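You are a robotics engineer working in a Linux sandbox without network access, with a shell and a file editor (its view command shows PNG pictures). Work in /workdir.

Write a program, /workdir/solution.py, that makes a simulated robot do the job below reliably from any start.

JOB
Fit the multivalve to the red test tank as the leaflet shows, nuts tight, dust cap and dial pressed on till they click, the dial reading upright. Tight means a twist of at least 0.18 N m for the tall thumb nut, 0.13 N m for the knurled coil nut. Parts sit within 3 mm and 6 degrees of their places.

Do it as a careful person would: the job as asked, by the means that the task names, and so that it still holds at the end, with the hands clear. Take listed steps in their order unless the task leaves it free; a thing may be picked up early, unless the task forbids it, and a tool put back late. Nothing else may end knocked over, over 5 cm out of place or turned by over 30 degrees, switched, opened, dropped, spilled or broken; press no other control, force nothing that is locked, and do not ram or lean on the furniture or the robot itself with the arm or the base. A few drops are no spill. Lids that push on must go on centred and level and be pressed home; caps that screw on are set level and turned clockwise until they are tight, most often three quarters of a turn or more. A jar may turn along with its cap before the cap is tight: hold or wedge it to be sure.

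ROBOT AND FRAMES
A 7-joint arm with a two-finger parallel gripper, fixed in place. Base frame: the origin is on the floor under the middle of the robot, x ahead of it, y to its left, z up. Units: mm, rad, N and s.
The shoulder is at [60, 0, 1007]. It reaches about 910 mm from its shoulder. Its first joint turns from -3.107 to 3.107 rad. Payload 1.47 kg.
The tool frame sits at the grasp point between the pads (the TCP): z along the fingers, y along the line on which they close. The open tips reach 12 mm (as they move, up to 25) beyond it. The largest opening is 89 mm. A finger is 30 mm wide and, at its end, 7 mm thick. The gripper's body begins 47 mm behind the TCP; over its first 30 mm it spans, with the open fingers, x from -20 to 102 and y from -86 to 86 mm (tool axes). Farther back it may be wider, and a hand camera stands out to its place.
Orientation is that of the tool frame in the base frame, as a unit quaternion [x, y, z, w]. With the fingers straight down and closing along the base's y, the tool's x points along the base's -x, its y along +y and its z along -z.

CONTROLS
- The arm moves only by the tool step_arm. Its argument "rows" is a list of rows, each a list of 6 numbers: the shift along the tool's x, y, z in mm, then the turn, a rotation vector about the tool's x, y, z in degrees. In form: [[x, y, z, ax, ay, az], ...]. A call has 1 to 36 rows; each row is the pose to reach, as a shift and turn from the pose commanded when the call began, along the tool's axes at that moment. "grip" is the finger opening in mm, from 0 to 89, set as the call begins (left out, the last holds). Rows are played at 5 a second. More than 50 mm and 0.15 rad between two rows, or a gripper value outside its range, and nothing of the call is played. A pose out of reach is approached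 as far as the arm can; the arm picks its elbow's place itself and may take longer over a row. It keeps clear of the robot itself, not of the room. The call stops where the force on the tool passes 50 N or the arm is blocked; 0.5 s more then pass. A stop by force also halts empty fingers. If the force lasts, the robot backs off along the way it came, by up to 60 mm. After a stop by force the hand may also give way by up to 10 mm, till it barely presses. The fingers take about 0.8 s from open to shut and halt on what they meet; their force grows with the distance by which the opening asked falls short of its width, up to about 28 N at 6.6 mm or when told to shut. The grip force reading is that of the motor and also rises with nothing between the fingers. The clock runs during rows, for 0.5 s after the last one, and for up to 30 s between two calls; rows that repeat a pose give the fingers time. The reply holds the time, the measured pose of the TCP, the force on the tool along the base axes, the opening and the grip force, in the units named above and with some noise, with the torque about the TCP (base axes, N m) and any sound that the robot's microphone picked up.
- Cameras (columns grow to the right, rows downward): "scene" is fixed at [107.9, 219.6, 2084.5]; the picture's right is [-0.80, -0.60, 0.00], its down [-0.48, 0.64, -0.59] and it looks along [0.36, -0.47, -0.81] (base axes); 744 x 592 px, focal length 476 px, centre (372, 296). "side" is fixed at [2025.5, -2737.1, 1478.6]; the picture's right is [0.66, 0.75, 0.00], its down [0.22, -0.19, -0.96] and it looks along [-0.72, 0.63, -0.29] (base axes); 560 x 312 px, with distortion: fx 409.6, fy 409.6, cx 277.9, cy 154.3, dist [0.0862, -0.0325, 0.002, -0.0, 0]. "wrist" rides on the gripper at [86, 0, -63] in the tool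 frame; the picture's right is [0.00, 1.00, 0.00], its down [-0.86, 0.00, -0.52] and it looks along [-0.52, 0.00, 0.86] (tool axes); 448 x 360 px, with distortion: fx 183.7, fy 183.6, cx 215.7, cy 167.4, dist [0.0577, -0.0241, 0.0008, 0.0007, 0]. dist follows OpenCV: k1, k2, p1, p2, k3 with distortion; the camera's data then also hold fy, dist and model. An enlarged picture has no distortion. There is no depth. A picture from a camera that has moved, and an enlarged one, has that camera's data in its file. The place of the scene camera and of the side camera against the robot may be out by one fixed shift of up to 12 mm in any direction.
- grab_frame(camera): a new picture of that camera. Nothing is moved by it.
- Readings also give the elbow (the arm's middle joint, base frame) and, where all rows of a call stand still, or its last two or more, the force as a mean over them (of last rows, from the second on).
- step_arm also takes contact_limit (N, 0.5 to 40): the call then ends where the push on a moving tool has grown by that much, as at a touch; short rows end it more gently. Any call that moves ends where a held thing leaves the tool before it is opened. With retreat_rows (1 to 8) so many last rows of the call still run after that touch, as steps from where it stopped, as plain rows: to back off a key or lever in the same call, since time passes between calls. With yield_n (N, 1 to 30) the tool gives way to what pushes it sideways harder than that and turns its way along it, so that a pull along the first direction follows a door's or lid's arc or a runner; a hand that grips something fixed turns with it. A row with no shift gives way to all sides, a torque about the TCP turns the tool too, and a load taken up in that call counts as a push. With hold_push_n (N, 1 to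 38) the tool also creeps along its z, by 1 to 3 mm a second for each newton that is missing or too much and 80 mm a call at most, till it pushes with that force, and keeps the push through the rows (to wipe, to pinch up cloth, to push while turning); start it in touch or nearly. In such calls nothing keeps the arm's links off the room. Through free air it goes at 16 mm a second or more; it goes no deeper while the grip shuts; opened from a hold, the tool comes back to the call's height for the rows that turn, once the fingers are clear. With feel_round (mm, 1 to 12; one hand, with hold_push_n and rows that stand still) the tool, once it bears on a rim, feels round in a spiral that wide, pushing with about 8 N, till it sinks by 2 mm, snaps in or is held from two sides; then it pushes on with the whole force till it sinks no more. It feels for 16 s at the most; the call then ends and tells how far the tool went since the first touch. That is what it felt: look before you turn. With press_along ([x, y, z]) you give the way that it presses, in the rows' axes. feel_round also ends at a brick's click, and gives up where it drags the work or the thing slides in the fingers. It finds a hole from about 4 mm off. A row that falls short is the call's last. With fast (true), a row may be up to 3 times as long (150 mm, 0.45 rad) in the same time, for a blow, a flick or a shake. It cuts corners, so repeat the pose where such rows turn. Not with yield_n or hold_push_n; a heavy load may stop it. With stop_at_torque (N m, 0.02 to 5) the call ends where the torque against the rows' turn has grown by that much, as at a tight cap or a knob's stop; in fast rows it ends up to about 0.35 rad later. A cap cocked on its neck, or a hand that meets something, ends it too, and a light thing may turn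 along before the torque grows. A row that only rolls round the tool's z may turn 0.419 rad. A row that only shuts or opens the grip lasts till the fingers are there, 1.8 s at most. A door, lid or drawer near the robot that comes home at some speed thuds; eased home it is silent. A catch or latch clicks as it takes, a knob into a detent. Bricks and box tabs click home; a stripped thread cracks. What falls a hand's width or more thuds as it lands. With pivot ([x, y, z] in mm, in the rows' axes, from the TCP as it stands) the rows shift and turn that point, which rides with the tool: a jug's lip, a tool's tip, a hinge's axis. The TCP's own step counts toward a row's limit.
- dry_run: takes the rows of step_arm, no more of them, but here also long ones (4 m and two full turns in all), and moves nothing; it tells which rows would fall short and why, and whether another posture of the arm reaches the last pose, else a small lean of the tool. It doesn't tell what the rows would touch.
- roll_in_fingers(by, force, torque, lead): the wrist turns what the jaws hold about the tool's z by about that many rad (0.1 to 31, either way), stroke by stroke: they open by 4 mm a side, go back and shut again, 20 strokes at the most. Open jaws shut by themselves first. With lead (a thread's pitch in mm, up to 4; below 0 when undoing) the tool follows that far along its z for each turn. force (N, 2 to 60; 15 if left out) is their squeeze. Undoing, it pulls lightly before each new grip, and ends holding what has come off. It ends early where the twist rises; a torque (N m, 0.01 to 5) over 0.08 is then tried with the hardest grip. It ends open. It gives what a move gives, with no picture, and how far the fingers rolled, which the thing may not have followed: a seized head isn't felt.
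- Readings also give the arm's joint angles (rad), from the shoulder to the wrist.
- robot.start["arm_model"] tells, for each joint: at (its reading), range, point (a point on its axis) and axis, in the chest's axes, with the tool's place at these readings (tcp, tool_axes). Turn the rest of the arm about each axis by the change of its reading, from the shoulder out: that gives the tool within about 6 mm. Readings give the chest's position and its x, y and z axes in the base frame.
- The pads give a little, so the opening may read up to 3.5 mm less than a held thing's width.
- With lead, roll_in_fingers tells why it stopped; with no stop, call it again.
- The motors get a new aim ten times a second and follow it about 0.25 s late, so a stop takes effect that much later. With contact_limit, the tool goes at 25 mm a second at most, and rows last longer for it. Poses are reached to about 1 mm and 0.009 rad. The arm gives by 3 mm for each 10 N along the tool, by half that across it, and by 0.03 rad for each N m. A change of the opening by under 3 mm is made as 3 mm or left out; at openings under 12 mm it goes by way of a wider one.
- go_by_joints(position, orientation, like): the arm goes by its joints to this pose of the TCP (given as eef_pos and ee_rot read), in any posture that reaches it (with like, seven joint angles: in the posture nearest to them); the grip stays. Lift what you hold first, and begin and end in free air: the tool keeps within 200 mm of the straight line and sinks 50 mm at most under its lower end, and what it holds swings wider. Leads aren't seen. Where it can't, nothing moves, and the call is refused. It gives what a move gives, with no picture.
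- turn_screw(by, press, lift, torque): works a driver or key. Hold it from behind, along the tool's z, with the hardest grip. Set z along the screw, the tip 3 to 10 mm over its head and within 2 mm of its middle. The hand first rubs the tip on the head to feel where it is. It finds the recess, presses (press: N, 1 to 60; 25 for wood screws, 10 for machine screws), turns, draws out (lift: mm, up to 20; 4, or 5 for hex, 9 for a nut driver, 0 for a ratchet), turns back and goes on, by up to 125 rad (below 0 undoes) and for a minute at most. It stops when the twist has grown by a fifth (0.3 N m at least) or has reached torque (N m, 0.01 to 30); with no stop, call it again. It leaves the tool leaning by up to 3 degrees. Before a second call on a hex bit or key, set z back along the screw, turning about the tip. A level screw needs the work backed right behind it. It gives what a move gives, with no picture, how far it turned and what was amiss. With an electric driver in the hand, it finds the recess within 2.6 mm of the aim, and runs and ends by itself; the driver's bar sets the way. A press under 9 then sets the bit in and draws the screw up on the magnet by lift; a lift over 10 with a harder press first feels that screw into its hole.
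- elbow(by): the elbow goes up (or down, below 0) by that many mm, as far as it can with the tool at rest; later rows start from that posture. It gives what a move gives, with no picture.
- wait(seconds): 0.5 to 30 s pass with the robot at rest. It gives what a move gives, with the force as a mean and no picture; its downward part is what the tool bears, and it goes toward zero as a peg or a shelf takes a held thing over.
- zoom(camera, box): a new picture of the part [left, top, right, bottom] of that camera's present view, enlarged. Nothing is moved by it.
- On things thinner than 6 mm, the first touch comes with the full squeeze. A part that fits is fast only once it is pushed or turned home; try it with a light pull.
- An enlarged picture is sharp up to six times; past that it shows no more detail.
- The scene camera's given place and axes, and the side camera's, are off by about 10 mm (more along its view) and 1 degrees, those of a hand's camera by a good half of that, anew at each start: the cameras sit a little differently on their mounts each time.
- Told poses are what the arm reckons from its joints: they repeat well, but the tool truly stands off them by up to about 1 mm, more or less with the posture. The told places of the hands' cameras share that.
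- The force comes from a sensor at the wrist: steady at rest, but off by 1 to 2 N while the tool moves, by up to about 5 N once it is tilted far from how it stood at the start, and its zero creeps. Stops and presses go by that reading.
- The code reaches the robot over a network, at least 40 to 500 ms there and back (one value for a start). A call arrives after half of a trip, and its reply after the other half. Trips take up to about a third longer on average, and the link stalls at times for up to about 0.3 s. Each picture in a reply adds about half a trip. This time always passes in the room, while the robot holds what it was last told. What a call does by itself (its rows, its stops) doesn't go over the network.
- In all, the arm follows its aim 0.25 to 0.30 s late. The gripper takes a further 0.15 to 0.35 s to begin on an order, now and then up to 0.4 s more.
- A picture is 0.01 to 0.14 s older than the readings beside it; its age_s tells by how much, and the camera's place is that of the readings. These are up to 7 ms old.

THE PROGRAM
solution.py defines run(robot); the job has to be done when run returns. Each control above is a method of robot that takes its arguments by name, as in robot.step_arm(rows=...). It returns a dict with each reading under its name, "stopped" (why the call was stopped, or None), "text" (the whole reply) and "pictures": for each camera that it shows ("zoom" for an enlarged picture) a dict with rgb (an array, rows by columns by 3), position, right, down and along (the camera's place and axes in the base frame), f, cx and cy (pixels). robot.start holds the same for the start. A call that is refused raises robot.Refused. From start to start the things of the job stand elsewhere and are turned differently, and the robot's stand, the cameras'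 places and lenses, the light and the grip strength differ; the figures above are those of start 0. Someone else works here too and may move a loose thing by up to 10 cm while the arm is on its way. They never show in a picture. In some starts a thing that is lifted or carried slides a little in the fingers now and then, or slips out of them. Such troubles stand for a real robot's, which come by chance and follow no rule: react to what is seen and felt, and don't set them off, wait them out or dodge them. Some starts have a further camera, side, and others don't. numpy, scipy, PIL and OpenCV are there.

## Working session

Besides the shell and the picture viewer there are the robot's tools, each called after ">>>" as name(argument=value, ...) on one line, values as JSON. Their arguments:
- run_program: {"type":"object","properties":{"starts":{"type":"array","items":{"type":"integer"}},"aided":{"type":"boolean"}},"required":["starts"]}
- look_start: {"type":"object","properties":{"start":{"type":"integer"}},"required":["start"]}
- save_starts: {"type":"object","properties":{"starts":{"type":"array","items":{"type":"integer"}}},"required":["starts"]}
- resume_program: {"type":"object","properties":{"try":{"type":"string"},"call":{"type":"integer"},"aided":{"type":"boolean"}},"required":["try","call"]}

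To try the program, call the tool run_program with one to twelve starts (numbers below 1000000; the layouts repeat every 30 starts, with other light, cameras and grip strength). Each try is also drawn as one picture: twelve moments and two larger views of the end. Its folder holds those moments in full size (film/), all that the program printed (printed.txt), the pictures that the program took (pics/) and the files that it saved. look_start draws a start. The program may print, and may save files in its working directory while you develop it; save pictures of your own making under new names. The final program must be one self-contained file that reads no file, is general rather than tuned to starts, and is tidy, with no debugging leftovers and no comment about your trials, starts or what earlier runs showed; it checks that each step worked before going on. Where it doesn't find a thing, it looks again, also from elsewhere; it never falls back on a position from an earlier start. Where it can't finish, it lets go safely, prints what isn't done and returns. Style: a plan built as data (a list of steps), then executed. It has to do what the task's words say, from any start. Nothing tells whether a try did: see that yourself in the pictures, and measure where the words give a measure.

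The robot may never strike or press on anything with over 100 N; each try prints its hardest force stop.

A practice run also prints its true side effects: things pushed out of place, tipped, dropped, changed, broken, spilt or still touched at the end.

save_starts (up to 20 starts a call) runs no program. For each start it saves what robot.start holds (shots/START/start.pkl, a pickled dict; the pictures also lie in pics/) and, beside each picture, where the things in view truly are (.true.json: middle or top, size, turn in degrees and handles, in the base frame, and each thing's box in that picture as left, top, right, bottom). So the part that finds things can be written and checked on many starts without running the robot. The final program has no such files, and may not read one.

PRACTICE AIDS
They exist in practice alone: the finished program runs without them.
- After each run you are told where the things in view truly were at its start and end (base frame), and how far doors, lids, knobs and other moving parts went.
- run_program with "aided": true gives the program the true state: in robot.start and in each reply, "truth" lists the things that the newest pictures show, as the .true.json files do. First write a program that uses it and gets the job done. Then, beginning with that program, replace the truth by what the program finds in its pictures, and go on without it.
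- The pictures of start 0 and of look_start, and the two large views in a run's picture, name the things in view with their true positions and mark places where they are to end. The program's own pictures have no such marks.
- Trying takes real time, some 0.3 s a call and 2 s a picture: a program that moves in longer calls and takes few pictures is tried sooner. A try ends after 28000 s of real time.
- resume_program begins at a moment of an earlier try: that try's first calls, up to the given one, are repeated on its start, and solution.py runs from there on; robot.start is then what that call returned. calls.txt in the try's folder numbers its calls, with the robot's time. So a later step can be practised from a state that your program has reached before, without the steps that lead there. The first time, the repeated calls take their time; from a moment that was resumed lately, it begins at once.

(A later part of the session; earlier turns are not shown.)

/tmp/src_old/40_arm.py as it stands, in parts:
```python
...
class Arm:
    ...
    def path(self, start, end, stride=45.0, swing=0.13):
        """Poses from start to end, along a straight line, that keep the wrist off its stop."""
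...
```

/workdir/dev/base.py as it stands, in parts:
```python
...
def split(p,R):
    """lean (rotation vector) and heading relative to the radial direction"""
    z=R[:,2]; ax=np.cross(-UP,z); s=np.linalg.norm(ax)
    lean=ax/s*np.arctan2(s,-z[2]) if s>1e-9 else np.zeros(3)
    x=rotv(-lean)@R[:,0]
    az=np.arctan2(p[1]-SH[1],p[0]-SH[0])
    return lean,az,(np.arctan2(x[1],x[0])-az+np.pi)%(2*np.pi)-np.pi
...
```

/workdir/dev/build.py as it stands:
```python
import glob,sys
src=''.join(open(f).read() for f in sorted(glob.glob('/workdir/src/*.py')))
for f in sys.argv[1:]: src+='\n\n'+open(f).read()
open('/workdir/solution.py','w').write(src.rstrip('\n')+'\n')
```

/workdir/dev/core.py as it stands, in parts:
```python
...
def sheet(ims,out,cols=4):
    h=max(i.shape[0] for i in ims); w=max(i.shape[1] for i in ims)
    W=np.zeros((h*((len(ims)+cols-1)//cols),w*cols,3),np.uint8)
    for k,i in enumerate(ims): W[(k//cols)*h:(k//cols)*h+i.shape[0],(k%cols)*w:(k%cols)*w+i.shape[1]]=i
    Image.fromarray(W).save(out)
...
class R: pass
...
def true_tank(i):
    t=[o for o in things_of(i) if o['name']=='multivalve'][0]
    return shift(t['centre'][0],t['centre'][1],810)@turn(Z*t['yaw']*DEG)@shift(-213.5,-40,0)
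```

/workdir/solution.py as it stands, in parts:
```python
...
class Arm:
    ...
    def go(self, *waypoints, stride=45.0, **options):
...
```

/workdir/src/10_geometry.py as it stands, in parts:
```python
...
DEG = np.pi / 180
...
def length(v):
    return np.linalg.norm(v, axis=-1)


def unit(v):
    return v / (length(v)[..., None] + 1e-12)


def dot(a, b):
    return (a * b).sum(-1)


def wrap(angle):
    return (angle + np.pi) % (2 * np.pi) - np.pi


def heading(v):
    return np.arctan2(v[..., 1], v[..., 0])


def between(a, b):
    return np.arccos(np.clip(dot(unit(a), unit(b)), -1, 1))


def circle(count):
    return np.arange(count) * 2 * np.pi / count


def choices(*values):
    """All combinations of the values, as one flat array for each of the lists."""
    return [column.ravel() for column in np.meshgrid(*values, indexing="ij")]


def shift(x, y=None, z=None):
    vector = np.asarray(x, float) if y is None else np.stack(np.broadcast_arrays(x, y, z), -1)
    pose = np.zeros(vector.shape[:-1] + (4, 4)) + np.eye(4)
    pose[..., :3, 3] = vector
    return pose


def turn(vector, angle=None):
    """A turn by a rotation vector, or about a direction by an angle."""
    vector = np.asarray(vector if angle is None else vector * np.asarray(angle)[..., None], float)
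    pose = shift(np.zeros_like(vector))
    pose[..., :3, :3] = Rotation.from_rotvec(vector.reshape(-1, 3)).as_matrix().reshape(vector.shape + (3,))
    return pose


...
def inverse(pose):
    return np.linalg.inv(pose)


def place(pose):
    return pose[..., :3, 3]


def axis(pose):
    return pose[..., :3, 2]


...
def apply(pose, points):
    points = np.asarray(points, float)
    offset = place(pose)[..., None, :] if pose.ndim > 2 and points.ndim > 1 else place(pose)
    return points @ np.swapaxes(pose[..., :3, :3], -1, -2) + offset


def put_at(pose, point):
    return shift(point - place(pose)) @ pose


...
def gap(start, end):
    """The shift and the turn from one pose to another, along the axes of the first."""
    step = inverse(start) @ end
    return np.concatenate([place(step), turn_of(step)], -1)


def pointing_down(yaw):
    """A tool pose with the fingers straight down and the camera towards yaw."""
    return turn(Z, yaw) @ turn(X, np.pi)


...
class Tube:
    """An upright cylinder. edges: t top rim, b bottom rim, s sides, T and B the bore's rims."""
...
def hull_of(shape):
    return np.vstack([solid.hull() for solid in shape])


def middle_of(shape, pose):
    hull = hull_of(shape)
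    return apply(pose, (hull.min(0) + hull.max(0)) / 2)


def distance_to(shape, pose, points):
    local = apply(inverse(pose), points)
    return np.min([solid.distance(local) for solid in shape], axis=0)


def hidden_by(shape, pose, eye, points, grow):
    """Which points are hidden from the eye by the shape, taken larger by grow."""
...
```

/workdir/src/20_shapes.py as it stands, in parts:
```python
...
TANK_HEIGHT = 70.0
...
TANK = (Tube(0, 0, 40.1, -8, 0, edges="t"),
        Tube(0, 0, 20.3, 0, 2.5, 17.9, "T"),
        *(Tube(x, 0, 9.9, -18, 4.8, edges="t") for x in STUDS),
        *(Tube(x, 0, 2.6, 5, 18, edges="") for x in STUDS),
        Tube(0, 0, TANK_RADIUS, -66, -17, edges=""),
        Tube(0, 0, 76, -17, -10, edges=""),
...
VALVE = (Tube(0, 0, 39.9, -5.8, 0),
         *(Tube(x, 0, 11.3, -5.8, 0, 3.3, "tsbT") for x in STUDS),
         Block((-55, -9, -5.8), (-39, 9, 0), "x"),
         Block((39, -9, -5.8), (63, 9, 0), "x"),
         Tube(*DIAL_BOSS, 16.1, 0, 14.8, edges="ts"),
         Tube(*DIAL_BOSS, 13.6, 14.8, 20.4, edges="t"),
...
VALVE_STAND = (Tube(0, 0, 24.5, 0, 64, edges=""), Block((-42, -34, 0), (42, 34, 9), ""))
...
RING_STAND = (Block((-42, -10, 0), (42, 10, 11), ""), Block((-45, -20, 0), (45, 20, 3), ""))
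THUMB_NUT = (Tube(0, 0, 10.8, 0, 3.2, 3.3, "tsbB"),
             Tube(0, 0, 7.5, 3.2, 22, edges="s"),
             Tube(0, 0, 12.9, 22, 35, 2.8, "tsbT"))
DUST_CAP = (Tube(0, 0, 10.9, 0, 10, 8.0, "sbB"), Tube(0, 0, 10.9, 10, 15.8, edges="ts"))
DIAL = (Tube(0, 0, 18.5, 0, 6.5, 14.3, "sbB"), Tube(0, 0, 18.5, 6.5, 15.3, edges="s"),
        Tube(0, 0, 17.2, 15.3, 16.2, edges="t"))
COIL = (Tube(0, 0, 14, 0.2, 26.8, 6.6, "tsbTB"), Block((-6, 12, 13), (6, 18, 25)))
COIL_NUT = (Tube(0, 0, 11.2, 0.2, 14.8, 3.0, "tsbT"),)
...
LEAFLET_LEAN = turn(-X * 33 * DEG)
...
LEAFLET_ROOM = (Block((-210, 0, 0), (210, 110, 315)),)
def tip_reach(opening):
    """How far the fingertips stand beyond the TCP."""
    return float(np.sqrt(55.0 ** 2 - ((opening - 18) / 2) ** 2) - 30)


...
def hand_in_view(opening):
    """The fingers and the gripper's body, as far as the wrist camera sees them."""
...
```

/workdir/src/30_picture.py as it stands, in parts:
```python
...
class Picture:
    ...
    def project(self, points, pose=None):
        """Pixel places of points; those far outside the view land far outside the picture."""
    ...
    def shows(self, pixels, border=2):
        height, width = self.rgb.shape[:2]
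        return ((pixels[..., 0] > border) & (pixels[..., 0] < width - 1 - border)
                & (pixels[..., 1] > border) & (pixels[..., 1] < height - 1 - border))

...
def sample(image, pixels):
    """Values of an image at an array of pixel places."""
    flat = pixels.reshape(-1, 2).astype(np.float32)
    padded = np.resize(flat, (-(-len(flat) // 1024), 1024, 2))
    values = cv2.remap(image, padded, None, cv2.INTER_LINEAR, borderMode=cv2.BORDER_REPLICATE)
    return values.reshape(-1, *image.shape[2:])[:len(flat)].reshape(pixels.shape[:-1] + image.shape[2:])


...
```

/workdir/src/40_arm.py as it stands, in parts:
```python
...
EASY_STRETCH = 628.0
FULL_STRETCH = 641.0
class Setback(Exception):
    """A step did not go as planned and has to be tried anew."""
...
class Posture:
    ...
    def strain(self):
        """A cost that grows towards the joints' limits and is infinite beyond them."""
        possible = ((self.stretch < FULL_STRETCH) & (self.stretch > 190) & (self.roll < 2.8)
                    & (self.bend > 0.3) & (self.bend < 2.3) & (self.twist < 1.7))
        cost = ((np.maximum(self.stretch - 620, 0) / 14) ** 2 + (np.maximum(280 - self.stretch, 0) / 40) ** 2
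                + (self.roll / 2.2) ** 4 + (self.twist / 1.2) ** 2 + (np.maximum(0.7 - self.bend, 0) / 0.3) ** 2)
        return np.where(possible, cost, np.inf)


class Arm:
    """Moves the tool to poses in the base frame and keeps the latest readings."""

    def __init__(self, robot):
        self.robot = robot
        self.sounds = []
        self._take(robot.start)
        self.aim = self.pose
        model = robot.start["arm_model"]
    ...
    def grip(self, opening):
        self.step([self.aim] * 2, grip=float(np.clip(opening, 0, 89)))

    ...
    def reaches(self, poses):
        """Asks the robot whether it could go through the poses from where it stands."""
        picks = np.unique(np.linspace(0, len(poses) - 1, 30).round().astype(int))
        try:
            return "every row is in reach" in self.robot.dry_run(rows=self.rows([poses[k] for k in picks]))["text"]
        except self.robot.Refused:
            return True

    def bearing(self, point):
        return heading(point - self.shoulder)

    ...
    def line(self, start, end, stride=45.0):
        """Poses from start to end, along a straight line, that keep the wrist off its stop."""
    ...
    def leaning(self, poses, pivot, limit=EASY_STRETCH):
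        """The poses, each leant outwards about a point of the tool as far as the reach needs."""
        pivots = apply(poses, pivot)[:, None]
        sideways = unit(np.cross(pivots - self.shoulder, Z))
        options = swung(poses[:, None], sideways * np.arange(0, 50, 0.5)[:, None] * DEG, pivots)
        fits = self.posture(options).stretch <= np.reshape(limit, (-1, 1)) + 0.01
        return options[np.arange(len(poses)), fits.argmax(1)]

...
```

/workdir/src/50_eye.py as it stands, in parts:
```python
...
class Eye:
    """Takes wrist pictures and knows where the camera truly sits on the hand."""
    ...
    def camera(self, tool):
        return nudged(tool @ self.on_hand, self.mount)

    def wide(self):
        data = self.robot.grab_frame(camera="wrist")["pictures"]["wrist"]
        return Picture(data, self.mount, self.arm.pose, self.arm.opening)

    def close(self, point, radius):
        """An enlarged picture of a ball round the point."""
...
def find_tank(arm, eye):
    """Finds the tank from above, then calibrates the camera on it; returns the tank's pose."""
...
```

```bash
cd /workdir && for r in 007 008 009; do echo == $r; grep -n -v 'mean force' runs/${r}*/printed.txt | cut -c1-150 | head -40; done; sed -n 1,60p runs/009*/calls.txt | cut -c1-140
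```

```text
== 007
1:left 0.8999999999999496 0.006324534238612181
2:time: 7.9
3:eef_pos: [560.8, -20.1, 959.6]
4:ee_rot: [1.0, 0.003, 0.0, -0.001]
5:contact_force: [0.3, 0.2, 0.0]
6:ft_torque: [-0.03, 0.05, 0.01]
7:opening: 88.8
8:finger_force: 0.0
9:joint angles: [-0.347, 0.117, 0.321, 1.93, -0.038, 1.101, -0.016]
10:elbow: [144.0, -13.1, 1291.8]
11:joints allow a turn about the tool's z of: [2.967, -2.967]
12:chest position: [0.1, -0.0, 1006.8]
13:chest axes: [[1.0, 0.0, 0.0], [0.0, 1.0, 0.0], [0.0, 0.0, 1.0]]
14:time: 13.0
15:eef_pos: [560.3, -20.2, 959.9]
16:ee_rot: [0.889, -0.406, -0.192, -0.088]
17:contact_force: [0.7, 0.1, 0.3]
18:ft_torque: [-0.04, 0.1, 0.05]
19:opening: 88.8
20:finger_force: 0.1
21:joint angles: [-0.394, 0.387, 0.276, 1.566, 0.18, 1.524, 0.7]
22:elbow: [211.2, -46.9, 1259.0]
23:joints allow a turn about the tool's z of: [2.443, -4.538]
24:chest position: [0.1, -0.0, 1006.8]
25:chest axes: [[1.0, 0.0, 0.0], [0.0, 1.0, 0.0], [0.0, 0.0, 1.0]]
26:89 88.8 0.2 13.9
27:45 45.2 0.0 16.4
28:22 22.0 0.0 18.2
29:0 0.0 22.3 20.3
30:time: 24.3
31:eef_pos: [560.0, -20.3, 959.8]
32:ee_rot: [0.915, 0.343, -0.076, -0.199]
33:contact_force: [0.5, 0.2, -0.3]
34:ft_torque: [-0.03, 0.1, 0.04]
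35:opening: 0.0
36:finger_force: 21.9
37:joint angles: [-0.552, 0.415, 0.475, 1.562, 0.108, 1.522, -0.822]
38:elbow: [209.9, -64.0, 1256.0]
39:joints allow a turn about the tool's z of: [4.014, -2.967]
40:chest position: [0.1, -0.0, 1006.8]
== 008
1:[559.6 -19.7 959.6] [-0.347, 0.115, 0.321, 1.93, -0.042, 1.105, -0.007]
2:[0, 0, 0, 0, 0, 0] 1 -> [-0.1  0.2 -0.1] [ 0.   -0.    0.11] [0.1, 0.0, -0.2] 7.7
3:[0, 0, 0, 0, 0, 0] 1 -> [0. 0. 0.] [0. 0. 0.] [0.2, 0.0, -0.2] 8.6
4:[0, 0, 0, 0, 0, 0] 1 -> [0. 0. 0.] [0. 0. 0.] [0.1, 0.2, -0.3] 9.5
5:[0.3, 0, 0, 0, 0, 0] 1 -> [0. 0. 0.] [0. 0. 0.] [0.2, 0.1, -0.2] 10.4
6:[0.3, 0, 0, 0, 0, 0] 1 -> [1.5  0.09 0.09] [0. 0. 0.] [0.1, 0.0, -0.1] 11.4
7:[0.3, 0, 0, 0, 0, 0] 1 -> [-0.1  0.1 -0.1] [0. 0. 0.] [0.1, -0.1, -0.1] 12.3
8:[0.3, 0, 0, 0, 0, 0] 1 -> [0. 0. 0.] [0. 0. 0.] [0.1, 0.1, -0.2] 13.2
9:[-0.3, 0, 0, 0, 0, 0] 1 -> [0. 0. 0.] [0. 0. 0.] [0.1, 0.0, -0.1] 14.1
10:[-0.3, 0, 0, 0, 0, 0] 1 -> [0. 0. 0.] [0. 0. 0.] [0.1, 0.1, 0.0] 15.0
11:[-0.3, 0, 0, 0, 0, 0] 1 -> [0. 0. 0.] [0. 0. 0.] [0.0, 0.3, 0.0] 16.0
12:[-0.3, 0, 0, 0, 0, 0] 1 -> [-1.5   0.01  0.11] [0. 0. 0.] [0.4, 0.4, 0.1] 16.9
13:[1, 0, 0, 0, 0, 0] 1 -> [ 1.5  -0.11  0.19] [0. 0. 0.] [0.2, 0.1, 0.2] 17.8
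14:[-1, 0, 0, 0, 0, 0] 1 -> [-1.3   0.01 -0.29] [ 0.    0.11 -0.  ] [-0.1, 0.0, 0.2] 18.7
15:[5, 0, 0, 0, 0, 0] 1 -> [ 5.2  -0.72  0.29] [-0.   -0.11  0.  ] [0.4, -0.2, -0.1] 19.7
16:[-5, 0, 0, 0, 0, 0] 1 -> [-5.4   1.02 -0.18] [ 0.    0.11 -0.  ] [0.1, 0.1, 0.3] 20.6
17:[0, 0.3, 0, 0, 0, 0] 1 -> [ 0.1 -0.2  0.1] [-0.   -0.11  0.  ] [0.2, 0.2, 0.2] 21.5
18:[0, 0.3, 0, 0, 0, 0] 1 -> [0. 0. 0.] [0. 0. 0.] [0.2, 0.1, 0.2] 22.4
19:[0, 0.3, 0, 0, 0, 0] 1 -> [0.81 1.1  0.2 ] [0. 0. 0.] [0.1, 0.3, 0.3] 23.3
20:[0, 0.3, 0, 0, 0, 0] 1 -> [-0.  -0.1  0. ] [0. 0. 0.] [0.1, 0.3, 0.4] 24.3
21:[0, -0.3, 0, 0, 0, 0] 1 -> [0. 0. 0.] [0. 0. 0.] [0.1, 0.3, 0.3] 25.2
22:[0, -0.3, 0, 0, 0, 0] 1 -> [-0.  -0.1  0. ] [0. 0. 0.] [0.1, 0.3, 0.3] 26.1
23:[0, -0.3, 0, 0, 0, 0] 1 -> [-0.7 -1.  -0.1] [0. 0. 0.] [0.4, 0.1, 0.1] 27.0
24:[0, -0.3, 0, 0, 0, 0] 1 -> [0. 0. 0.] [0. 0. 0.] [0.4, 0.2, 0.2] 28.0
25:[0, 1, 0, 0, 0, 0] 1 -> [ 0.8  1.  -0.2] [0. 0. 0.] [0.5, 0.0, 0.1] 28.9
26:[0, -1, 0, 0, 0, 0] 1 -> [-0.61 -0.9  -0.8 ] [ 0.    0.11 -0.  ] [0.6, 0.0, 0.1] 29.8
27:[0, 5, 0, 0, 0, 0] 1 -> [-0.08  4.7   0.9 ] [-0.   -0.11  0.  ] [0.4, 0.4, -0.2] 30.7
28:[0, -5, 0, 0, 0, 0] 1 -> [ 0.28 -4.8  -0.2 ] [0. 0. 0.] [0.3, 0.0, 0.3] 31.6
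29:[0, 0, 0.3, 0, 0, 0] 1 -> [-0.  -0.3  0. ] [0. 0. 0.] [0.2, -0.1, 0.2] 32.5
30:[0, 0, 0.3, 0, 0, 0] 1 -> [0. 0. 0.] [0. 0. 0.] [0.3, 0.0, 0.3] 33.5
31:[0, 0, 0.3, 0, 0, 0] 1 -> [0. 0. 0.] [0. 0. 0.] [0.3, -0.1, 0.3] 34.4
32:[0, 0, 0.3, 0, 0, 0] 1 -> [-0.09  0.1   1.3 ] [0. 0. 0.] [0.3, 0.1, 0.3] 35.3
33:[0, 0, -0.3, 0, 0, 0] 1 -> [-0.   0.  -0.2] [0. 0. 0.] [0.3, 0.1, 0.4] 36.2
34:[0, 0, -0.3, 0, 0, 0] 1 -> [-0.   0.  -1.2] [0. 0. 0.] [0.5, 0.2, 0.0] 37.1
35:[0, 0, -0.3, 0, 0, 0] 1 -> [ 0.  -0.   0.1] [0. 0. 0.] [0.5, 0.2, -0.1] 38.1
36:[0, 0, -0.3, 0, 0, 0] 1 -> [0. 0. 0.] [0. 0. 0.] [0.6, 0.1, -0.1] 39.0
37:[0, 0, 1, 0, 0, 0] 1 -> [-0.1  0.1  1. ] [0. 0. 0.] [-0.1, 0.2, -0.1] 39.9
38:[0, 0, -1, 0, 0, 0] 1 -> [ 0.09 -0.2  -1.1 ] [0. 0. 0.] [0.2, 0.2, -0.3] 40.8
39:[0, 0, 5, 0, 0, 0] 1 -> [ 0.32 -0.2   4.7 ] [0. 0. 0.] [0.5, 0.6, 0.1] 41.7
40:[0, 0, -5, 0, 0, 0] 1 -> [-0.52  0.2  -5.1 ] [ 0.    0.11 -0.  ] [0.2, 0.1, -0.3] 42.7
== 009
1:{'seal ring': 1, 'multivalve': 1, 'valve coil': 1, 'tall thumb nut': 2, 'dust cap': 1, 'level dial': 1, 'knurled coil nut': 1}
2:[ 299.283  294.077 1122.071]
4:at t 11.4 p [520.3, 161.7, 771.1] F [0.0, 0.0, 0.0] T [-0.01, 0.0, 0.0] w 42.0 0.0
6:dust cap t 13.1 p [520.2, 161.7, 771.3] F [0.1, 0.0, 0.1] T [-0.01, 0.02, 0.0] w 21.6 27.7
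8:at t 37.7 p [611.5, 154.5, 775.2] F [-0.1, -0.3, 0.6] T [0.05, -0.01, 0.0] w 47.6 0.0
10:valve coil t 39.5 p [611.5, 154.6, 775.3] F [-0.2, -0.2, 0.4] T [0.05, -0.02, 0.0] w 28.0 28.0
11:   !! ['heard: thud', 'stopped in row 8: the held thing left the tool; the commanded pose is now the measured one']
12:   !! ['heard: thud, thud']
14:at t 66.6 p [529.6, 69.9, 770.3] F [0.3, -0.1, 0.0] T [0.01, 0.05, 0.0] w 57.3 0.0
16:level dial t 68.9 p [529.4, 70.0, 770.2] F [0.2, 0.0, 0.1] T [0.0, 0.04, 0.01] w 36.8 28.0
18:at t 94.4 p [434.3, 39.2, 770.5] F [0.3, 0.0, 0.2] T [0.0, 0.05, 0.0] w 43.3 0.0
20:knurled coil nut t 96.1 p [434.2, 39.2, 770.6] F [0.3, 0.0, 0.1] T [-0.01, 0.05, 0.0] w 22.8 28.2
22:at t 122.7 p [467.6, -12.3, 769.6] F [1.0, 0.4, -0.1] T [-0.06, 0.14, 0.0] w 45.6 0.1
24:tall thumb nut t 125.1 p [467.7, -12.2, 769.9] F [1.1, 0.4, 0.0] T [-0.06, 0.15, 0.0] w 34.9 27.6
25:   !! ['heard: thud', 'stopped in row 8: the held thing left the tool; the commanded pose is now the measured one']
1 1.1 s step_arm
2 6.5 s step_arm
3 7.9 s step_arm
4 9.4 s step_arm
5 9.6 s zoom
6 11.4 s step_arm
7 13.1 s step_arm
8 15.4 s step_arm
9 15.6 s zoom
10 18.8 s step_arm
11 18.9 s zoom
12 21.3 s step_arm
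13 21.5 s zoom
14 25.9 s step_arm
15 28.4 s step_arm
16 29.9 s step_arm
17 31.7 s step_arm
18 32.8 s step_arm
19 34.3 s step_arm
20 35.8 s step_arm
21 36.0 s zoom
22 37.7 s step_arm
23 39.5 s step_arm
24 41.9 s step_arm
25 42.0 s zoom
26 46.2 s step_arm
27 46.4 s zoom
28 49.6 s step_arm
29 49.8 s zoom
30 54.4 s step_arm
31 56.9 s step_arm
32 58.8 s step_arm
33 60.5 s step_arm
34 61.6 s step_arm
35 63.2 s step_arm
36 64.7 s step_arm
37 64.8 s zoom
38 66.6 s step_arm
39 68.9 s step_arm
40 71.2 s step_arm
41 71.4 s zoom
42 74.7 s step_arm
43 74.9 s zoom
44 77.3 s step_arm
45 77.4 s zoom
46 82.0 s step_arm
47 84.5 s step_arm
48 86.4 s step_arm
49 88.1 s step_arm
50 89.2 s step_arm
51 90.9 s step_arm
52 92.4 s step_arm
53 92.6 s zoom
54 94.4 s step_arm
55 96.1 s step_arm
56 98.4 s step_arm
57 98.5 s zoom
58 101.9 s step_arm
59 102.0 s zoom
60 104.5 s step_arm
```

```bash
cd /workdir && python3 - <<'E'
p='/workdir/src/40_arm.py'; s=open(p).read()
a=s.index('        possible = ('); b=s.index('class Arm:')
s=s[:a]+'''        twist = self.twist * np.minimum(np.abs(self.bend) / 0.5, 1)
        possible = ((self.stretch < FULL_STRETCH) & (self.stretch > 190) & (self.roll < 2.75)
                    & (self.bend > -1.2) & (self.bend < 2.3) & (twist < 1.35))
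        cost = ((np.maximum(self.stretch - 620, 0) / 14) ** 2 + (np.maximum(260 - self.stretch, 0) / 50) ** 2
                + (self.roll / 2.3) ** 4 + (twist / 0.9) ** 2)
        return np.where(possible, cost, np.inf)


'''+s[b:]
open(p,'w').write(s)

p='/workdir/src/20_shapes.py'; s=open(p).read()
s=s.rstrip('\n')+'''


def skin(low, high, spacing, room=0.0):
    """Points all over a box, each followed by the room that it needs."""
    points = np.array(choices(*[np.linspace(a, b, int(np.ceil((b - a) / spacing)) + 1)
                                for a, b in zip(low, high)])).T
    points = points[((points == low) | (points == high)).any(1)]
    return np.c_[points, np.full(len(points), room)]


@lru_cache(maxsize=64)
def hand_points(opening):
    """The hand with its camera in the tool's frame, as points with the room that they need."""
    tip, half = tip_reach(opening), opening / 2
    finger = np.vstack([skin((-15, half, tip - 16), (15, half + 7, tip), 4.3),
                        skin((-15, half + 7, tip - 42), (15, half + 7, tip - 22), 7.5),
                        skin((-8, half + 14, tip - 36), (8, half + 14, tip - 8), 8),
                        *(skin((-15, half + out, tip - back), (15, half + out, tip - back), 10, 1)
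                          for out, back in ((0, 42), (10, 42), (20, 40), (31, 49), (42, 58), (42, 72), (42, 85)))])
    return np.vstack([finger, finger * (1, -1, 1, 1),
                      skin((-20, -50, -75), (20, 50, -49), 14, 4),
                      skin((-33, -48, -145), (33, 48, -80), 24, 8),
                      skin((-53, -28, -113), (-53, 28, -77), 14, 4),
                      skin((34, -22, -83), (100, 22, -49), 15, 4),
                      [(0, 0, z, 48) for z in (-160, -200, -240)]])


'''
open(p,'w').write(s)
E
cat > src/60_bench.py <<'E'
# ---------------------------------------------------------------- the bench and the ways over it

WORK_AREA = ((-295, -235), (325, 330))


@dataclass(eq=False)
class Thing:
    """Something that the hand has to keep clear of. Loose parts also have a kind."""
    shape: tuple
    pose: np.ndarray
    kind: object = None

    @property
    def middle(self):
        return middle_of(self.shape, self.pose)


class Bench:
    """What is known to stand on the bench."""

    def __init__(self, arm, tank):
        self.arm, self.tank = arm, tank
        self.level = place(tank)[2] - TANK_HEIGHT
        self.things = [Thing(TANK, tank)]

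    def add(self, shape, pose, kind=None):
        self.things.append(Thing(shape, pose, kind))
        return self.things[-1]

    def solids(self, *without):
        return [(thing.shape, thing.pose) for thing in self.things if thing not in without]

    def covers(self, points, border=0.0):
        flat = apply(inverse(self.tank), points)[..., :2]
        low, high = np.array(WORK_AREA)
        return ((flat > low + border) & (flat < high - border)).all(-1)

    def distance(self, points, solids, cap):
        """How far each point is from the solids; distances beyond the cap are not worked out."""
        result = np.full(len(points), float(cap))
        for shape, pose in solids:
            hull = apply(pose, hull_of(shape))
            near = np.flatnonzero(points[:, 2] < hull[:, 2].max() + cap)
            for k in (0, 1):
                near = near[np.abs(points[near, k] - (hull[:, k].max() + hull[:, k].min()) / 2)
                            < np.ptp(hull[:, k]) / 2 + cap]
            if len(near):
                result[near] = np.minimum(result[near], distance_to(shape, pose, points[near]))
        return result

    def clearance(self, tools, opening, solids, load=None):
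        """For each tool pose, the least room between the solids and the hand with its load.

        The bench's top counts apart, as the second value: fingertips may come close to it.
        """
        body = hand_points(round(opening))
        if load is not None:
            body = np.vstack([body, np.c_[load, np.zeros(len(load))]])
        small, large = body[body[:, 3] < 20], body[body[:, 3] >= 20]
        posture = self.arm.posture(tools)
        limb = posture.wrist[:, None] - posture.forearm[:, None] * np.array([[0.0], [70.0], [140.0]])
        groups = ((apply(tools, small[:, :3]), small[:, 3], 25),
                  (np.concatenate([apply(tools, large[:, :3]), limb], 1), np.r_[large[:, 3], 55, 55, 55], 75))
        room, height = [], []
        for points, needs, cap in groups:
            distances = self.distance(points.reshape(-1, 3), solids, cap).reshape(points.shape[:2])
            room.append((distances - needs).min(1))
            height.append((points[..., 2] - needs).min(1) - self.level)
        return np.min(room, 0), np.min(height, 0)

    def route(self, start, end, opening, solids, load=None):
        """Poses from start to end (up, across, down) that stay as low as they can, or None."""
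        arm = self.arm
        pivot = np.array([0, 0, tip_reach(opening)]) if load is None else load.mean(0)
        ends = np.array([start, end])
        room, height = self.clearance(ends, opening, solids, load)
        stretch = np.clip(arm.posture(ends).stretch, EASY_STRETCH, FULL_STRETCH)

        def leg(a, b, side=None):
            poses = arm.line(a, b, 12.0 if side is not None else 20.0)
            poses = arm.leaning(poses, pivot, stretch.max() if side is None else stretch[side])
            near, low = self.clearance(poses, opening, solids, load)
            if side is None:
                free = near.min() > 11 and low.min() > 14
            else:
                free = near.min() > min(room[side] - 1, 5) and low.min() > min(height[side] - 1, 5)
            return list(poses) if free else None

        def at(pose, level, point=None):
            point = place(pose) if point is None else point
            return put_at(pose, np.r_[point[:2], level])

        first, last = place(start), place(end)
        lifts = (0, 18, 32, 50, 70, 95, 120, 150, 190, 240)
        options = [(max(up + first[2], last[2] + down), up + first[2], share)
                   for up in lifts for down in lifts for share in (0, 0.35, 0.55, 0.75)
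                   if (share == 0 and (up == 0 or down == 0)) or (load is not None and up + first[2] < last[2] + down)]
        options = {(top, top if share == 0 else low, share) for top, low, share in options}
        legs = {}
        for top, low, share in sorted(options, key=lambda o: o[0] - 0.8 * o[2] * (o[0] - o[1])):
            via = first + (last - first) * share
            steps = [(("up", low), start, at(start, low), 0), (("down", top), at(end, top), end, 1)]
            if share:
                steps[1:1] = [(("low", low, share), at(start, low), at(end, low, via), None),
                              (("rise", low, top, share), at(end, low, via), at(end, top, via), None),
                              (("high", top, share), at(end, top, via), at(end, top), None)]
            else:
                steps[1:1] = [(("over", top), at(start, top), at(end, top), None)]
            for key, *arguments in steps:
                if key not in legs:
                    legs[key] = leg(*arguments)
                if legs[key] is None:
                    break
            else:
                return [pose for key, *_ in steps for pose in legs[key]][:-1] + [end]
        return None


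E
cat > /tmp/v.py <<'E'
import sys; sys.path.insert(0,'/workdir/dev')
from core import *
import time
s=pickle.load(open('/workdir/shots/0/start.pkl','rb')); r=R(); r.start=s; arm=Arm(r)
T=true_tank(0); b=Bench(arm,T); b.add(VALVE,T@shift(0,0,11)); b.add(LEAFLET_ROOM,shift(964,112,740)@turn(Z,-38*DEG)@shift(0,-96,0)@LEAFLET_LEAN)
print(len(hand_points(40)))
a=shift(450,61,767)@pointing_down(0.3); e=T@shift(17.8,-23.2,11+11+27+20)@pointing_down(0.8)
load=apply(shift(0,0,27)@turn(X,np.pi),hull_of(DUST_CAP))
t=time.time(); w=b.route(a,e,22,b.solids(),load); print(time.time()-t,len(w))
for p in w: print(apply(inverse(T),place(p)),round(between(axis(p),-Z)/DEG,1),end=' | ')
t=time.time(); w=b.route(e,a,22,b.solids()); print(time.time()-t,len(w))
P=np.tile(a,(3000,1,1)); t=time.time(); b.clearance(P,30,b.solids()); print(time.time()-t)
P=np.tile(e,(3000,1,1)); t=time.time(); b.clearance(P,30,b.solids()); print(time.time()-t)
E
python3 /tmp/v.py
```

```text
595
0.1197974681854248 27
[-215.71 -178.5   -33.  ] 0.0 | [-215.71 -178.5   -23.  ] 0.0 | [-215.71 -178.5   -13.  ] 0.0 | [-215.71 -178.5    -3.  ] 0.0 | [-215.71 -178.5     7.  ] 0.0 | [-199.66 -167.82    7.  ] 0.0 | [-183.61 -157.14    7.  ] 0.0 | [-167.55 -146.47    7.  ] 0.0 | [-151.5  -135.79    7.  ] 0.0 | [-135.44 -125.11    7.  ] 0.0 | [-119.39 -114.44    7.  ] 0.0 | [-103.34 -103.76    7.  ] 0.0 | [-87.28 -93.08   7.  ] 0.0 | [-87.28 -93.08  23.  ] 0.0 | [-87.28 -93.08  39.  ] 0.0 | [-87.28 -93.08  55.  ] 0.0 | [-87.28 -93.08  71.  ] 0.0 | [-87.28 -93.08  87.  ] 0.0 | [-72.27 -83.1   87.  ] 0.0 | [-57.26 -73.12  87.  ] 0.0 | [-42.25 -63.13  87.  ] 0.0 | [-27.23 -53.15  87.  ] 0.0 | [-12.22 -43.17  87.  ] 0.0 | [  2.79 -33.18  87.  ] 0.0 | [ 17.8 -23.2  87. ] 0.0 | [ 17.8 -23.2  78. ] 0.0 | [ 17.8 -23.2  69. ] 0.0 |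 0.014569520950317383 26
0.14170479774475098
0.7051842212677002
```

```bash
cd /workdir && cat > src/70_scout.py <<'E'
# ---------------------------------------------------------------- finding things

def find_leaflet(picture, tank):
    """The pose of the leaflet, whose white margin stands out from what lies round it."""
    foot = np.arange(-200, 201, 20.0)
    rise = np.arange(15, 160, 20.0)
    inside = np.vstack([np.c_[foot, 0 * foot, 0 * foot + 4], *(np.c_[0 * rise + x, 0 * rise, rise] for x in (-206, 206))])
    outward = np.vstack([np.tile(-Z, (len(foot), 1)), np.tile(-X, (len(rise), 1)), np.tile(X, (len(rise), 1))])
    light = np.log(picture.smooth.min(2) + 10)
    best, reach = np.array([45.0, 170.0, 0.0]), np.array([130.0, 100.0, 24.0])
    for step in (np.array([10.0, 5.0, 2.0]), np.array([3.0, 1.5, 0.6])):
        x, y, yaw = choices(*[b + np.arange(-r, r + 0.1, s) for b, r, s in zip(best, reach, step)])
        poses = tank @ shift(x, y, -TANK_HEIGHT) @ turn(Z, yaw * DEG) @ LEAFLET_LEAN
        inner, outer = (picture.project(apply(poses, inside + outward * away)) for away in (0, 11))
        contrast = np.clip(sample(light, inner) - sample(light, outer), -0.1, 0.3) * picture.shows(inner)
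        k = contrast.sum(1).argmax()
        best, reach = np.array([x[k], y[k], yaw[k]]), 2 * step
    return poses[k]


E
cat > /tmp/v.py <<'E'
import sys; sys.path.insert(0,'/workdir/dev')
from core import *
import time
ims=[]
for run,(x,y,yaw) in (('011_start14',(788,393,-89)),('011_start2',(353,883,-10)),('011_start5',(550,448,-2)),('011_start18',(926,127,-53)),('012_start0',(964,112,-38))):
    log,arm,eye,pics=load('runs/'+run)
    eye.mount[:]={'011_start14':[1.26,-1.37,-2.2,.0063,.002,-.004],'011_start2':[5.26,2.16,-7.83,.005,.004,-.003],'011_start5':[.8,-4.55,-9.33,.0147,.0026,-.0047],'011_start18':[-1.14,4.32,1.1,-.0054,0,-.001],'012_start0':[1.33,-.99,2.43,-.0015,.0017,.0045]}[run]
    p=[p for p in pics if p.kind=='grab_frame' and p.k<6][-1]
    L=shift(x,y,740)@turn(Z*yaw*DEG)@shift(0,-96,0)@LEAFLET_LEAN
    t=time.time(); F=find_leaflet(p,true_tank(int(run.split('start')[1]))); print(gap(L,F)*[1,1,1,57,57,57],time.time()-t)
E
python3 /tmp/v.py; python3 - <<'E'
import sys; sys.path.insert(0,'/workdir/dev')
from core import *
log=pickle.load(open('/workdir/runs/025_start0/log.pkl','rb'))
print({o['name'] for n,k,r in log for o in r.get('truth') or []})
E
tail -5 runs/025_start0/printed.txt | cut -c1-300; ls runs/025_start0
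```

```text
[ 1.89  3.32  2.15 -0.   -0.    0.  ] 0.32611656188964844
[-2.62 -1.2  -0.78  0.   -0.54  0.83] 0.22925281524658203
[-3.16  0.28  0.18  0.    0.22 -0.33] 0.20715928077697754
[-5.02  2.04  1.32  0.   -0.11  0.17] 0.20348882675170898
[ 0.02  2.76  1.79 -0.   -0.33  0.5 ] 0.21273422241210938
{'multivalve', 'valve coil', 'tall thumb nut', 'guide tube', 'dust cap', 'knurled coil nut', 'multivalve leaflet', 'level dial', 'injector coil', 'seal ring'}
twist 1  t 602.6 p [756.7, 33.6, 882.1] F [ 1.37 -0.4   0.69] T [-0.02, -0.04, 0.29] w 22.4 28.2
twist 2  t 603.8 p [756.8, 33.6, 882.1] F [ 0.91 -0.27  0.65] T [0.07, -0.06, 0.25] w 22.4 27.8
    knurled coil nut [755.0, 32.0, 862.0] -3.0 0 [855.0, 870.0]
    valve coil [756.0, 34.0, 841.0] -46.0 0 [828.0, 855.0]
end t 605.2 p [756.6, 33.5, 882.0] F [-0.03 -0.36  0.22] T [0.05, -0.08, 0.02] w 33.5 0.0
calls.txt
film
film.png
log.pkl
pics
printed.txt
solution.py
```

```bash
cd /workdir && cat >> src/70_scout.py <<'E'
class Scout:
    """Takes the camera to places with a clear view, and keeps the bench's list of things true."""

    def __init__(self, arm, eye, bench):
        self.arm, self.eye, self.bench = arm, eye, bench

    def lookouts(self, point, radius, distance, slant, side=None, without=()):
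        """Tool poses with a clear view of a ball round the point, the most convenient first.

        slant is the wished angle of the view from straight down, side its wished heading.
        """
        arm, eye = self.arm, self.eye
        slants, sides, scales, leans, yaws = choices(
            np.unique(np.maximum(slant + np.array([-15, 0, 15, 30]) * DEG, 0)), circle(8), (1, 1.35),
            np.array([0, 16, 32, 48]) * DEG, np.arange(-135, 136, 30) * DEG)
        keep = (slants > 0) | (sides == 0)
        slants, sides, scales, leans, yaws = (values[keep] for values in (slants, sides, scales, leans, yaws))
        eyes = point + axis(turn(Z, sides) @ turn(Y, slants)) * distance * scales[:, None]
        tools = turn(Z, arm.bearing(point)) @ turn(Y, -leans) @ pointing_down(yaws)
        tools = put_at(tools, eyes - apply(tools, place(eye.on_hand)))
        seen = unit(dot(inverse(tools @ eye.on_hand)[:, :3, :3], (point - eyes)[:, None]))
        spread = np.arctan(radius / distance / scales)
        framed = ((np.arctan2(seen[:, 1], seen[:, 2]) - spread > -42 * DEG) & (seen[:, 1] < 0.1)
                  & (np.abs(np.arctan2(seen[:, 0], seen[:, 2])) + spread < 48 * DEG))
        cost = (arm.posture(tools).strain + np.abs(slants - slant) / (12 * DEG) + 3 * (scales - 1) + leans
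                + 0.3 * length(gap(arm.aim, tools)[:, 3:]) + np.abs(seen[:, 0]) + np.where(framed, 0, np.inf))
        if side is not None:
            cost += 1.5 * np.abs(wrap(sides - side))
        order = np.argsort(cost)[:300]
        order = order[np.isfinite(cost[order])]
        room, height = self.bench.clearance(tools[order], arm.opening, self.bench.solids())
        order = order[(room > 12) & (height > 20)][:80]
        targets = point + 0.6 * min(radius, 30) * np.array([0 * X, X, -X, Y, -Y])
        for k in order:
            blockers = self.bench.solids(*without) + [(hand_in_view(round(arm.opening)), tools[k])]
            cost[k] += 8 * np.any([hidden_by(*solid, eyes[k], targets, 0) for solid in blockers], 0).mean()
        return tools[order[np.argsort(cost[order])]]

    def visit(self, point, radius, distance, slant=0.0, side=None, without=()):
        for tool in self.lookouts(point, radius, distance, slant, side, without)[:12]:
            way = self.bench.route(self.arm.aim, tool, self.arm.opening, self.bench.solids())
            if way and self.arm.reaches(way):
                return self.arm.go(way)
        raise Setback("there is no way to a place with a view")


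E
cat > dev/rec.py <<'E'
import pickle, time, traceback
np.set_printoptions(precision=2, suppress=True, linewidth=160)
KNOWN=['mean force','time','eef_pos','ee_rot','contact_force','ft_torque','opening','finger_force','joint angles','elbow',"joints allow a turn about the tool's z of",'chest position','chest axes','truth']
class Rec:
    """Records all calls of a run."""
    def __init__(s, robot):
        s._r = robot; s.start = robot.start; s.Refused = robot.Refused; s.log = [('start', {}, robot.start)]
    def __getattr__(s, name):
        def call(**kw):
            r = getattr(s._r, name)(**kw); s.log.append((name, kw, r))
            extra = [l for l in r['text'].split('\n') if l.split(':')[0] not in KNOWN and 'every row is in reach' not in l and 'changed by as much' not in l]
            if extra and name not in ('zoom', 'grab_frame'): print('   !!', len(s.log) - 1, name, [e[:200] for e in extra])
            return r
        return call
    def dump(s): pickle.dump(s.log, open('log.pkl', 'wb'))
def say(arm, t=''):
    r = arm.reply; print(t, 't', r['time'], 'p', r['eef_pos'], 'F', arm.force, 'T', r['ft_torque'], 'w', r['opening'], r['finger_force'])
def truth_of(robot, name):
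    for _, _, r in robot.log[::-1]:
        t = [o for o in r.get('truth') or [] if o['name'] == name]
        if t: return t
def rel(a, b):
    g = gap(a, b); return np.r_[g[:3], g[3:] / DEG]
E
cat > dev/y1.py <<'E'
SHAPES={'valve coil':COIL,'tall thumb nut':THUMB_NUT,'dust cap':DUST_CAP,'level dial':DIAL,'knurled coil nut':COIL_NUT}
def run(robot):
    robot = Rec(robot); meta={'looks':[]}
    try:
        arm = Arm(robot); eye = Eye(robot, arm)
        tank = find_tank(arm, eye); meta.update(tank=tank, mount=eye.mount.copy())
        bench = Bench(arm, tank); scout = Scout(arm, eye, bench)
        bench.add(VALVE, tank @ shift(210, 40, 0)); bench.add(VALVE_STAND, tank @ shift(210, 40, -70)); bench.add(RING_STAND, tank @ shift(145, -120, -70))
        guard = bench.add(LEAFLET_ROOM, tank @ shift(45, 110, -70) @ LEAFLET_LEAN)
        arm.grip(0)
        scout.visit(apply(tank, (0, 0, -40)), 150, 340); p = eye.wide(); meta['looks'].append(('over', len(robot.log) - 1))
        guard.pose = find_leaflet(p, tank); meta['leaflet'] = guard.pose
        truth = {}
        for _, _, r in robot.log:
            for o in r.get('truth') or []: truth[(o['name'], *o['centre'])] = o
        loose = [o for o in truth.values() if o['name'] in SHAPES]; meta['truth'] = list(truth.values()); print(len(loose), 'loose')
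        eye.close(apply(tank, (210, 40, 0)), 95); meta['looks'].append(('valve far', len(robot.log) - 1))
        eye.close(apply(tank, (145, -120, -57)), 50); meta['looks'].append(('ring far', len(robot.log) - 1))
        for i, o in enumerate(loose):
            eye.close(np.array(o['centre']), 45); meta['looks'].append(('far', len(robot.log) - 1, o))
        things = [bench.add((Tube(0, 0, 20, 0, 27),), shift(*o['centre'][:2], bench.level)) for o in loose]
        for o, thing in sorted(zip(loose, things), key=lambda a: heading(apply(inverse(tank), a[0]['centre'])[[1, 0]])):
            c = np.array(o['centre'])
            scout.visit(c, 36, 170, 0, without=[thing]); eye.close(c, 36); meta['looks'].append(('top', len(robot.log) - 1, o))
            print(o['name'], 'slant', round(between(place(eye.camera(arm.pose)) - c, Z) / DEG), np.array(arm.reply['joint angles']))
            scout.visit(c, 36, 150, 35 * DEG, without=[thing]); eye.close(c, 36); meta['looks'].append(('slant', len(robot.log) - 1, o))
        say(arm, 'end')
    finally:
        robot.dump(); pickle.dump(meta, open('meta.pkl', 'wb'))
E
python3 dev/build.py dev/rec.py dev/y1.py
```

```text
(no output)
```

>>> run_program(starts=[2,9], aided=true)

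```text
start 2: the program ran to its end; ended at 83 s after 61 calls; force stops 0; side effects: none; picture: runs/026_start2/film.png
truly, at the start (base frame, mm): seal ring middle [537.0, 475.0, 753.0], turned -2.0 degrees; multivalve middle [604.0, 630.0, 799.0], turned 0.0 degrees; valve coil middle [258.0, 538.0, 754.0], turned -51.0 degrees; tall thumb nut middle [331.0, 698.0, 753.0], turned -165.0 degrees; tall thumb nut middle [392.0, 439.0, 753.0], turned -111.0 degrees; dust cap middle [183.0, 448.0, 748.0], turned 125.0 degrees; level dial middle [452.0, 488.0, 748.0], turned -5.0 degrees; knurled coil nut middle [491.0, 564.0, 747.0], turned 66.0 degrees
truly, at the end (base frame, mm): seal ring middle [537.0, 475.0, 753.0], turned -2.0 degrees; multivalve middle [604.0, 630.0, 799.0], turned 0.0 degrees; valve coil middle [267.0, 595.0, 754.0], turned -50.0 degrees; tall thumb nut middle [331.0, 698.0, 753.0], turned -165.0 degrees; tall thumb nut middle [392.0, 439.0, 753.0], turned -111.0 degrees; dust cap middle [183.0, 448.0, 748.0], turned 125.0 degrees; level dial middle [452.0, 488.0, 748.0], turned -5.0 degrees; knurled coil nut middle [491.0, 564.0, 747.0], turned 66.0 degrees; multivalve leaflet middle [353.0, 883.0, 873.0], turned -10.0 degrees
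6 loose
tall thumb nut slant 2 [ 1.76  0.17 -0.76  2.4   0.26  0.35  0.13]
dust cap slant 2 [ 1.86 -0.13 -0.53  2.7  -0.27  0.28  0.54]
valve coil slant 2 [ 1.92  0.23 -0.63  2.31  0.29  0.38  0.1 ]
tall thumb nut slant 1 [ 1.5   0.73 -0.42  1.52  0.44  0.69 -0.55]
knurled coil nut slant 1 [ 1.32  0.64 -0.5   1.72  0.51  0.61 -0.62]
level dial slant 2 [ 1.64  0.45 -0.71  2.09  0.56  0.49 -0.08]
end t 82.9 p [477.5, 470.7, 808.0] F [-0.3  0.2  0. ] T [-0.02, -0.05, 0.0] w 0.0 20.4

start 9: the program ran to its end; ended at 94 s after 59 calls; force stops 0; side effects: none; picture: runs/026_start9/film.png
truly, at the start (base frame, mm): seal ring middle [635.0, 170.0, 753.0], turned 0.0 degrees; multivalve middle [704.0, 330.0, 799.0], turned 0.0 degrees; valve coil middle [381.0, 166.0, 754.0], turned -69.0 degrees; tall thumb nut middle [273.0, 169.0, 753.0], turned 69.0 degrees; tall thumb nut middle [496.0, 131.0, 753.0], turned -1.0 degrees; dust cap middle [600.0, 95.0, 748.0], turned 14.0 degrees; level dial middle [545.0, 381.0, 750.0], turned 133.0 degrees; knurled coil nut middle [543.0, 159.0, 747.0], turned -156.0 degrees
truly, at the end (base frame, mm): seal ring middle [635.0, 170.0, 753.0], turned 0.0 degrees; multivalve middle [704.0, 330.0, 799.0], turned 0.0 degrees; valve coil middle [381.0, 166.0, 754.0], turned -69.0 degrees; tall thumb nut middle [273.0, 169.0, 753.0], turned 69.0 degrees; tall thumb nut middle [496.0, 131.0, 753.0], turned -1.0 degrees; dust cap middle [600.0, 95.0, 748.0], turned 14.0 degrees; knurled coil nut middle [543.0, 159.0, 747.0], turned -156.0 degrees
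6 loose
valve coil slant 2 [ 0.01 -0.72  0.51  2.72  0.37  1.1   0.02]
tall thumb nut slant 2 [ 0.19 -0.94  0.72  2.75  0.6   1.25  1.1 ]
level dial slant 3 [-0.01  0.53  0.84  2.01 -0.74  0.6   1.41]
dust cap slant 3 [-0.72  0.22  0.91  2.4  -0.49  0.37  0.68]
knurled coil nut slant 2 [-1.19  0.18  1.4   2.54 -0.46  0.32  0.01]
tall thumb nut slant 2 [-1.91  0.3   2.03  2.71 -0.66  0.36  0.15]
end t 93.7 p [516.5, 115.9, 812.8] F [ 0.4  0.2 -0.1] T [-0.02, 0.06, 0.01] w 0.0 18.1
```

```bash
cd /workdir && cat > /tmp/v.py <<'E'
import sys; sys.path.insert(0,'/workdir/dev')
from core import *
run=sys.argv[1]
log,arm,eye,pics=load(run); m=pickle.load(open(run+'/meta.pkl','rb')); P={p.k:p for p in pics}
ims=[cv2.resize(P[l[1]].rgb,None,fx=.75,fy=.75,interpolation=cv2.INTER_AREA) for l in m['looks']]
sheet(ims,'/tmp/a.png',6)
E
python3 /tmp/v.py runs/026_start9
```

```text
(no output)
```

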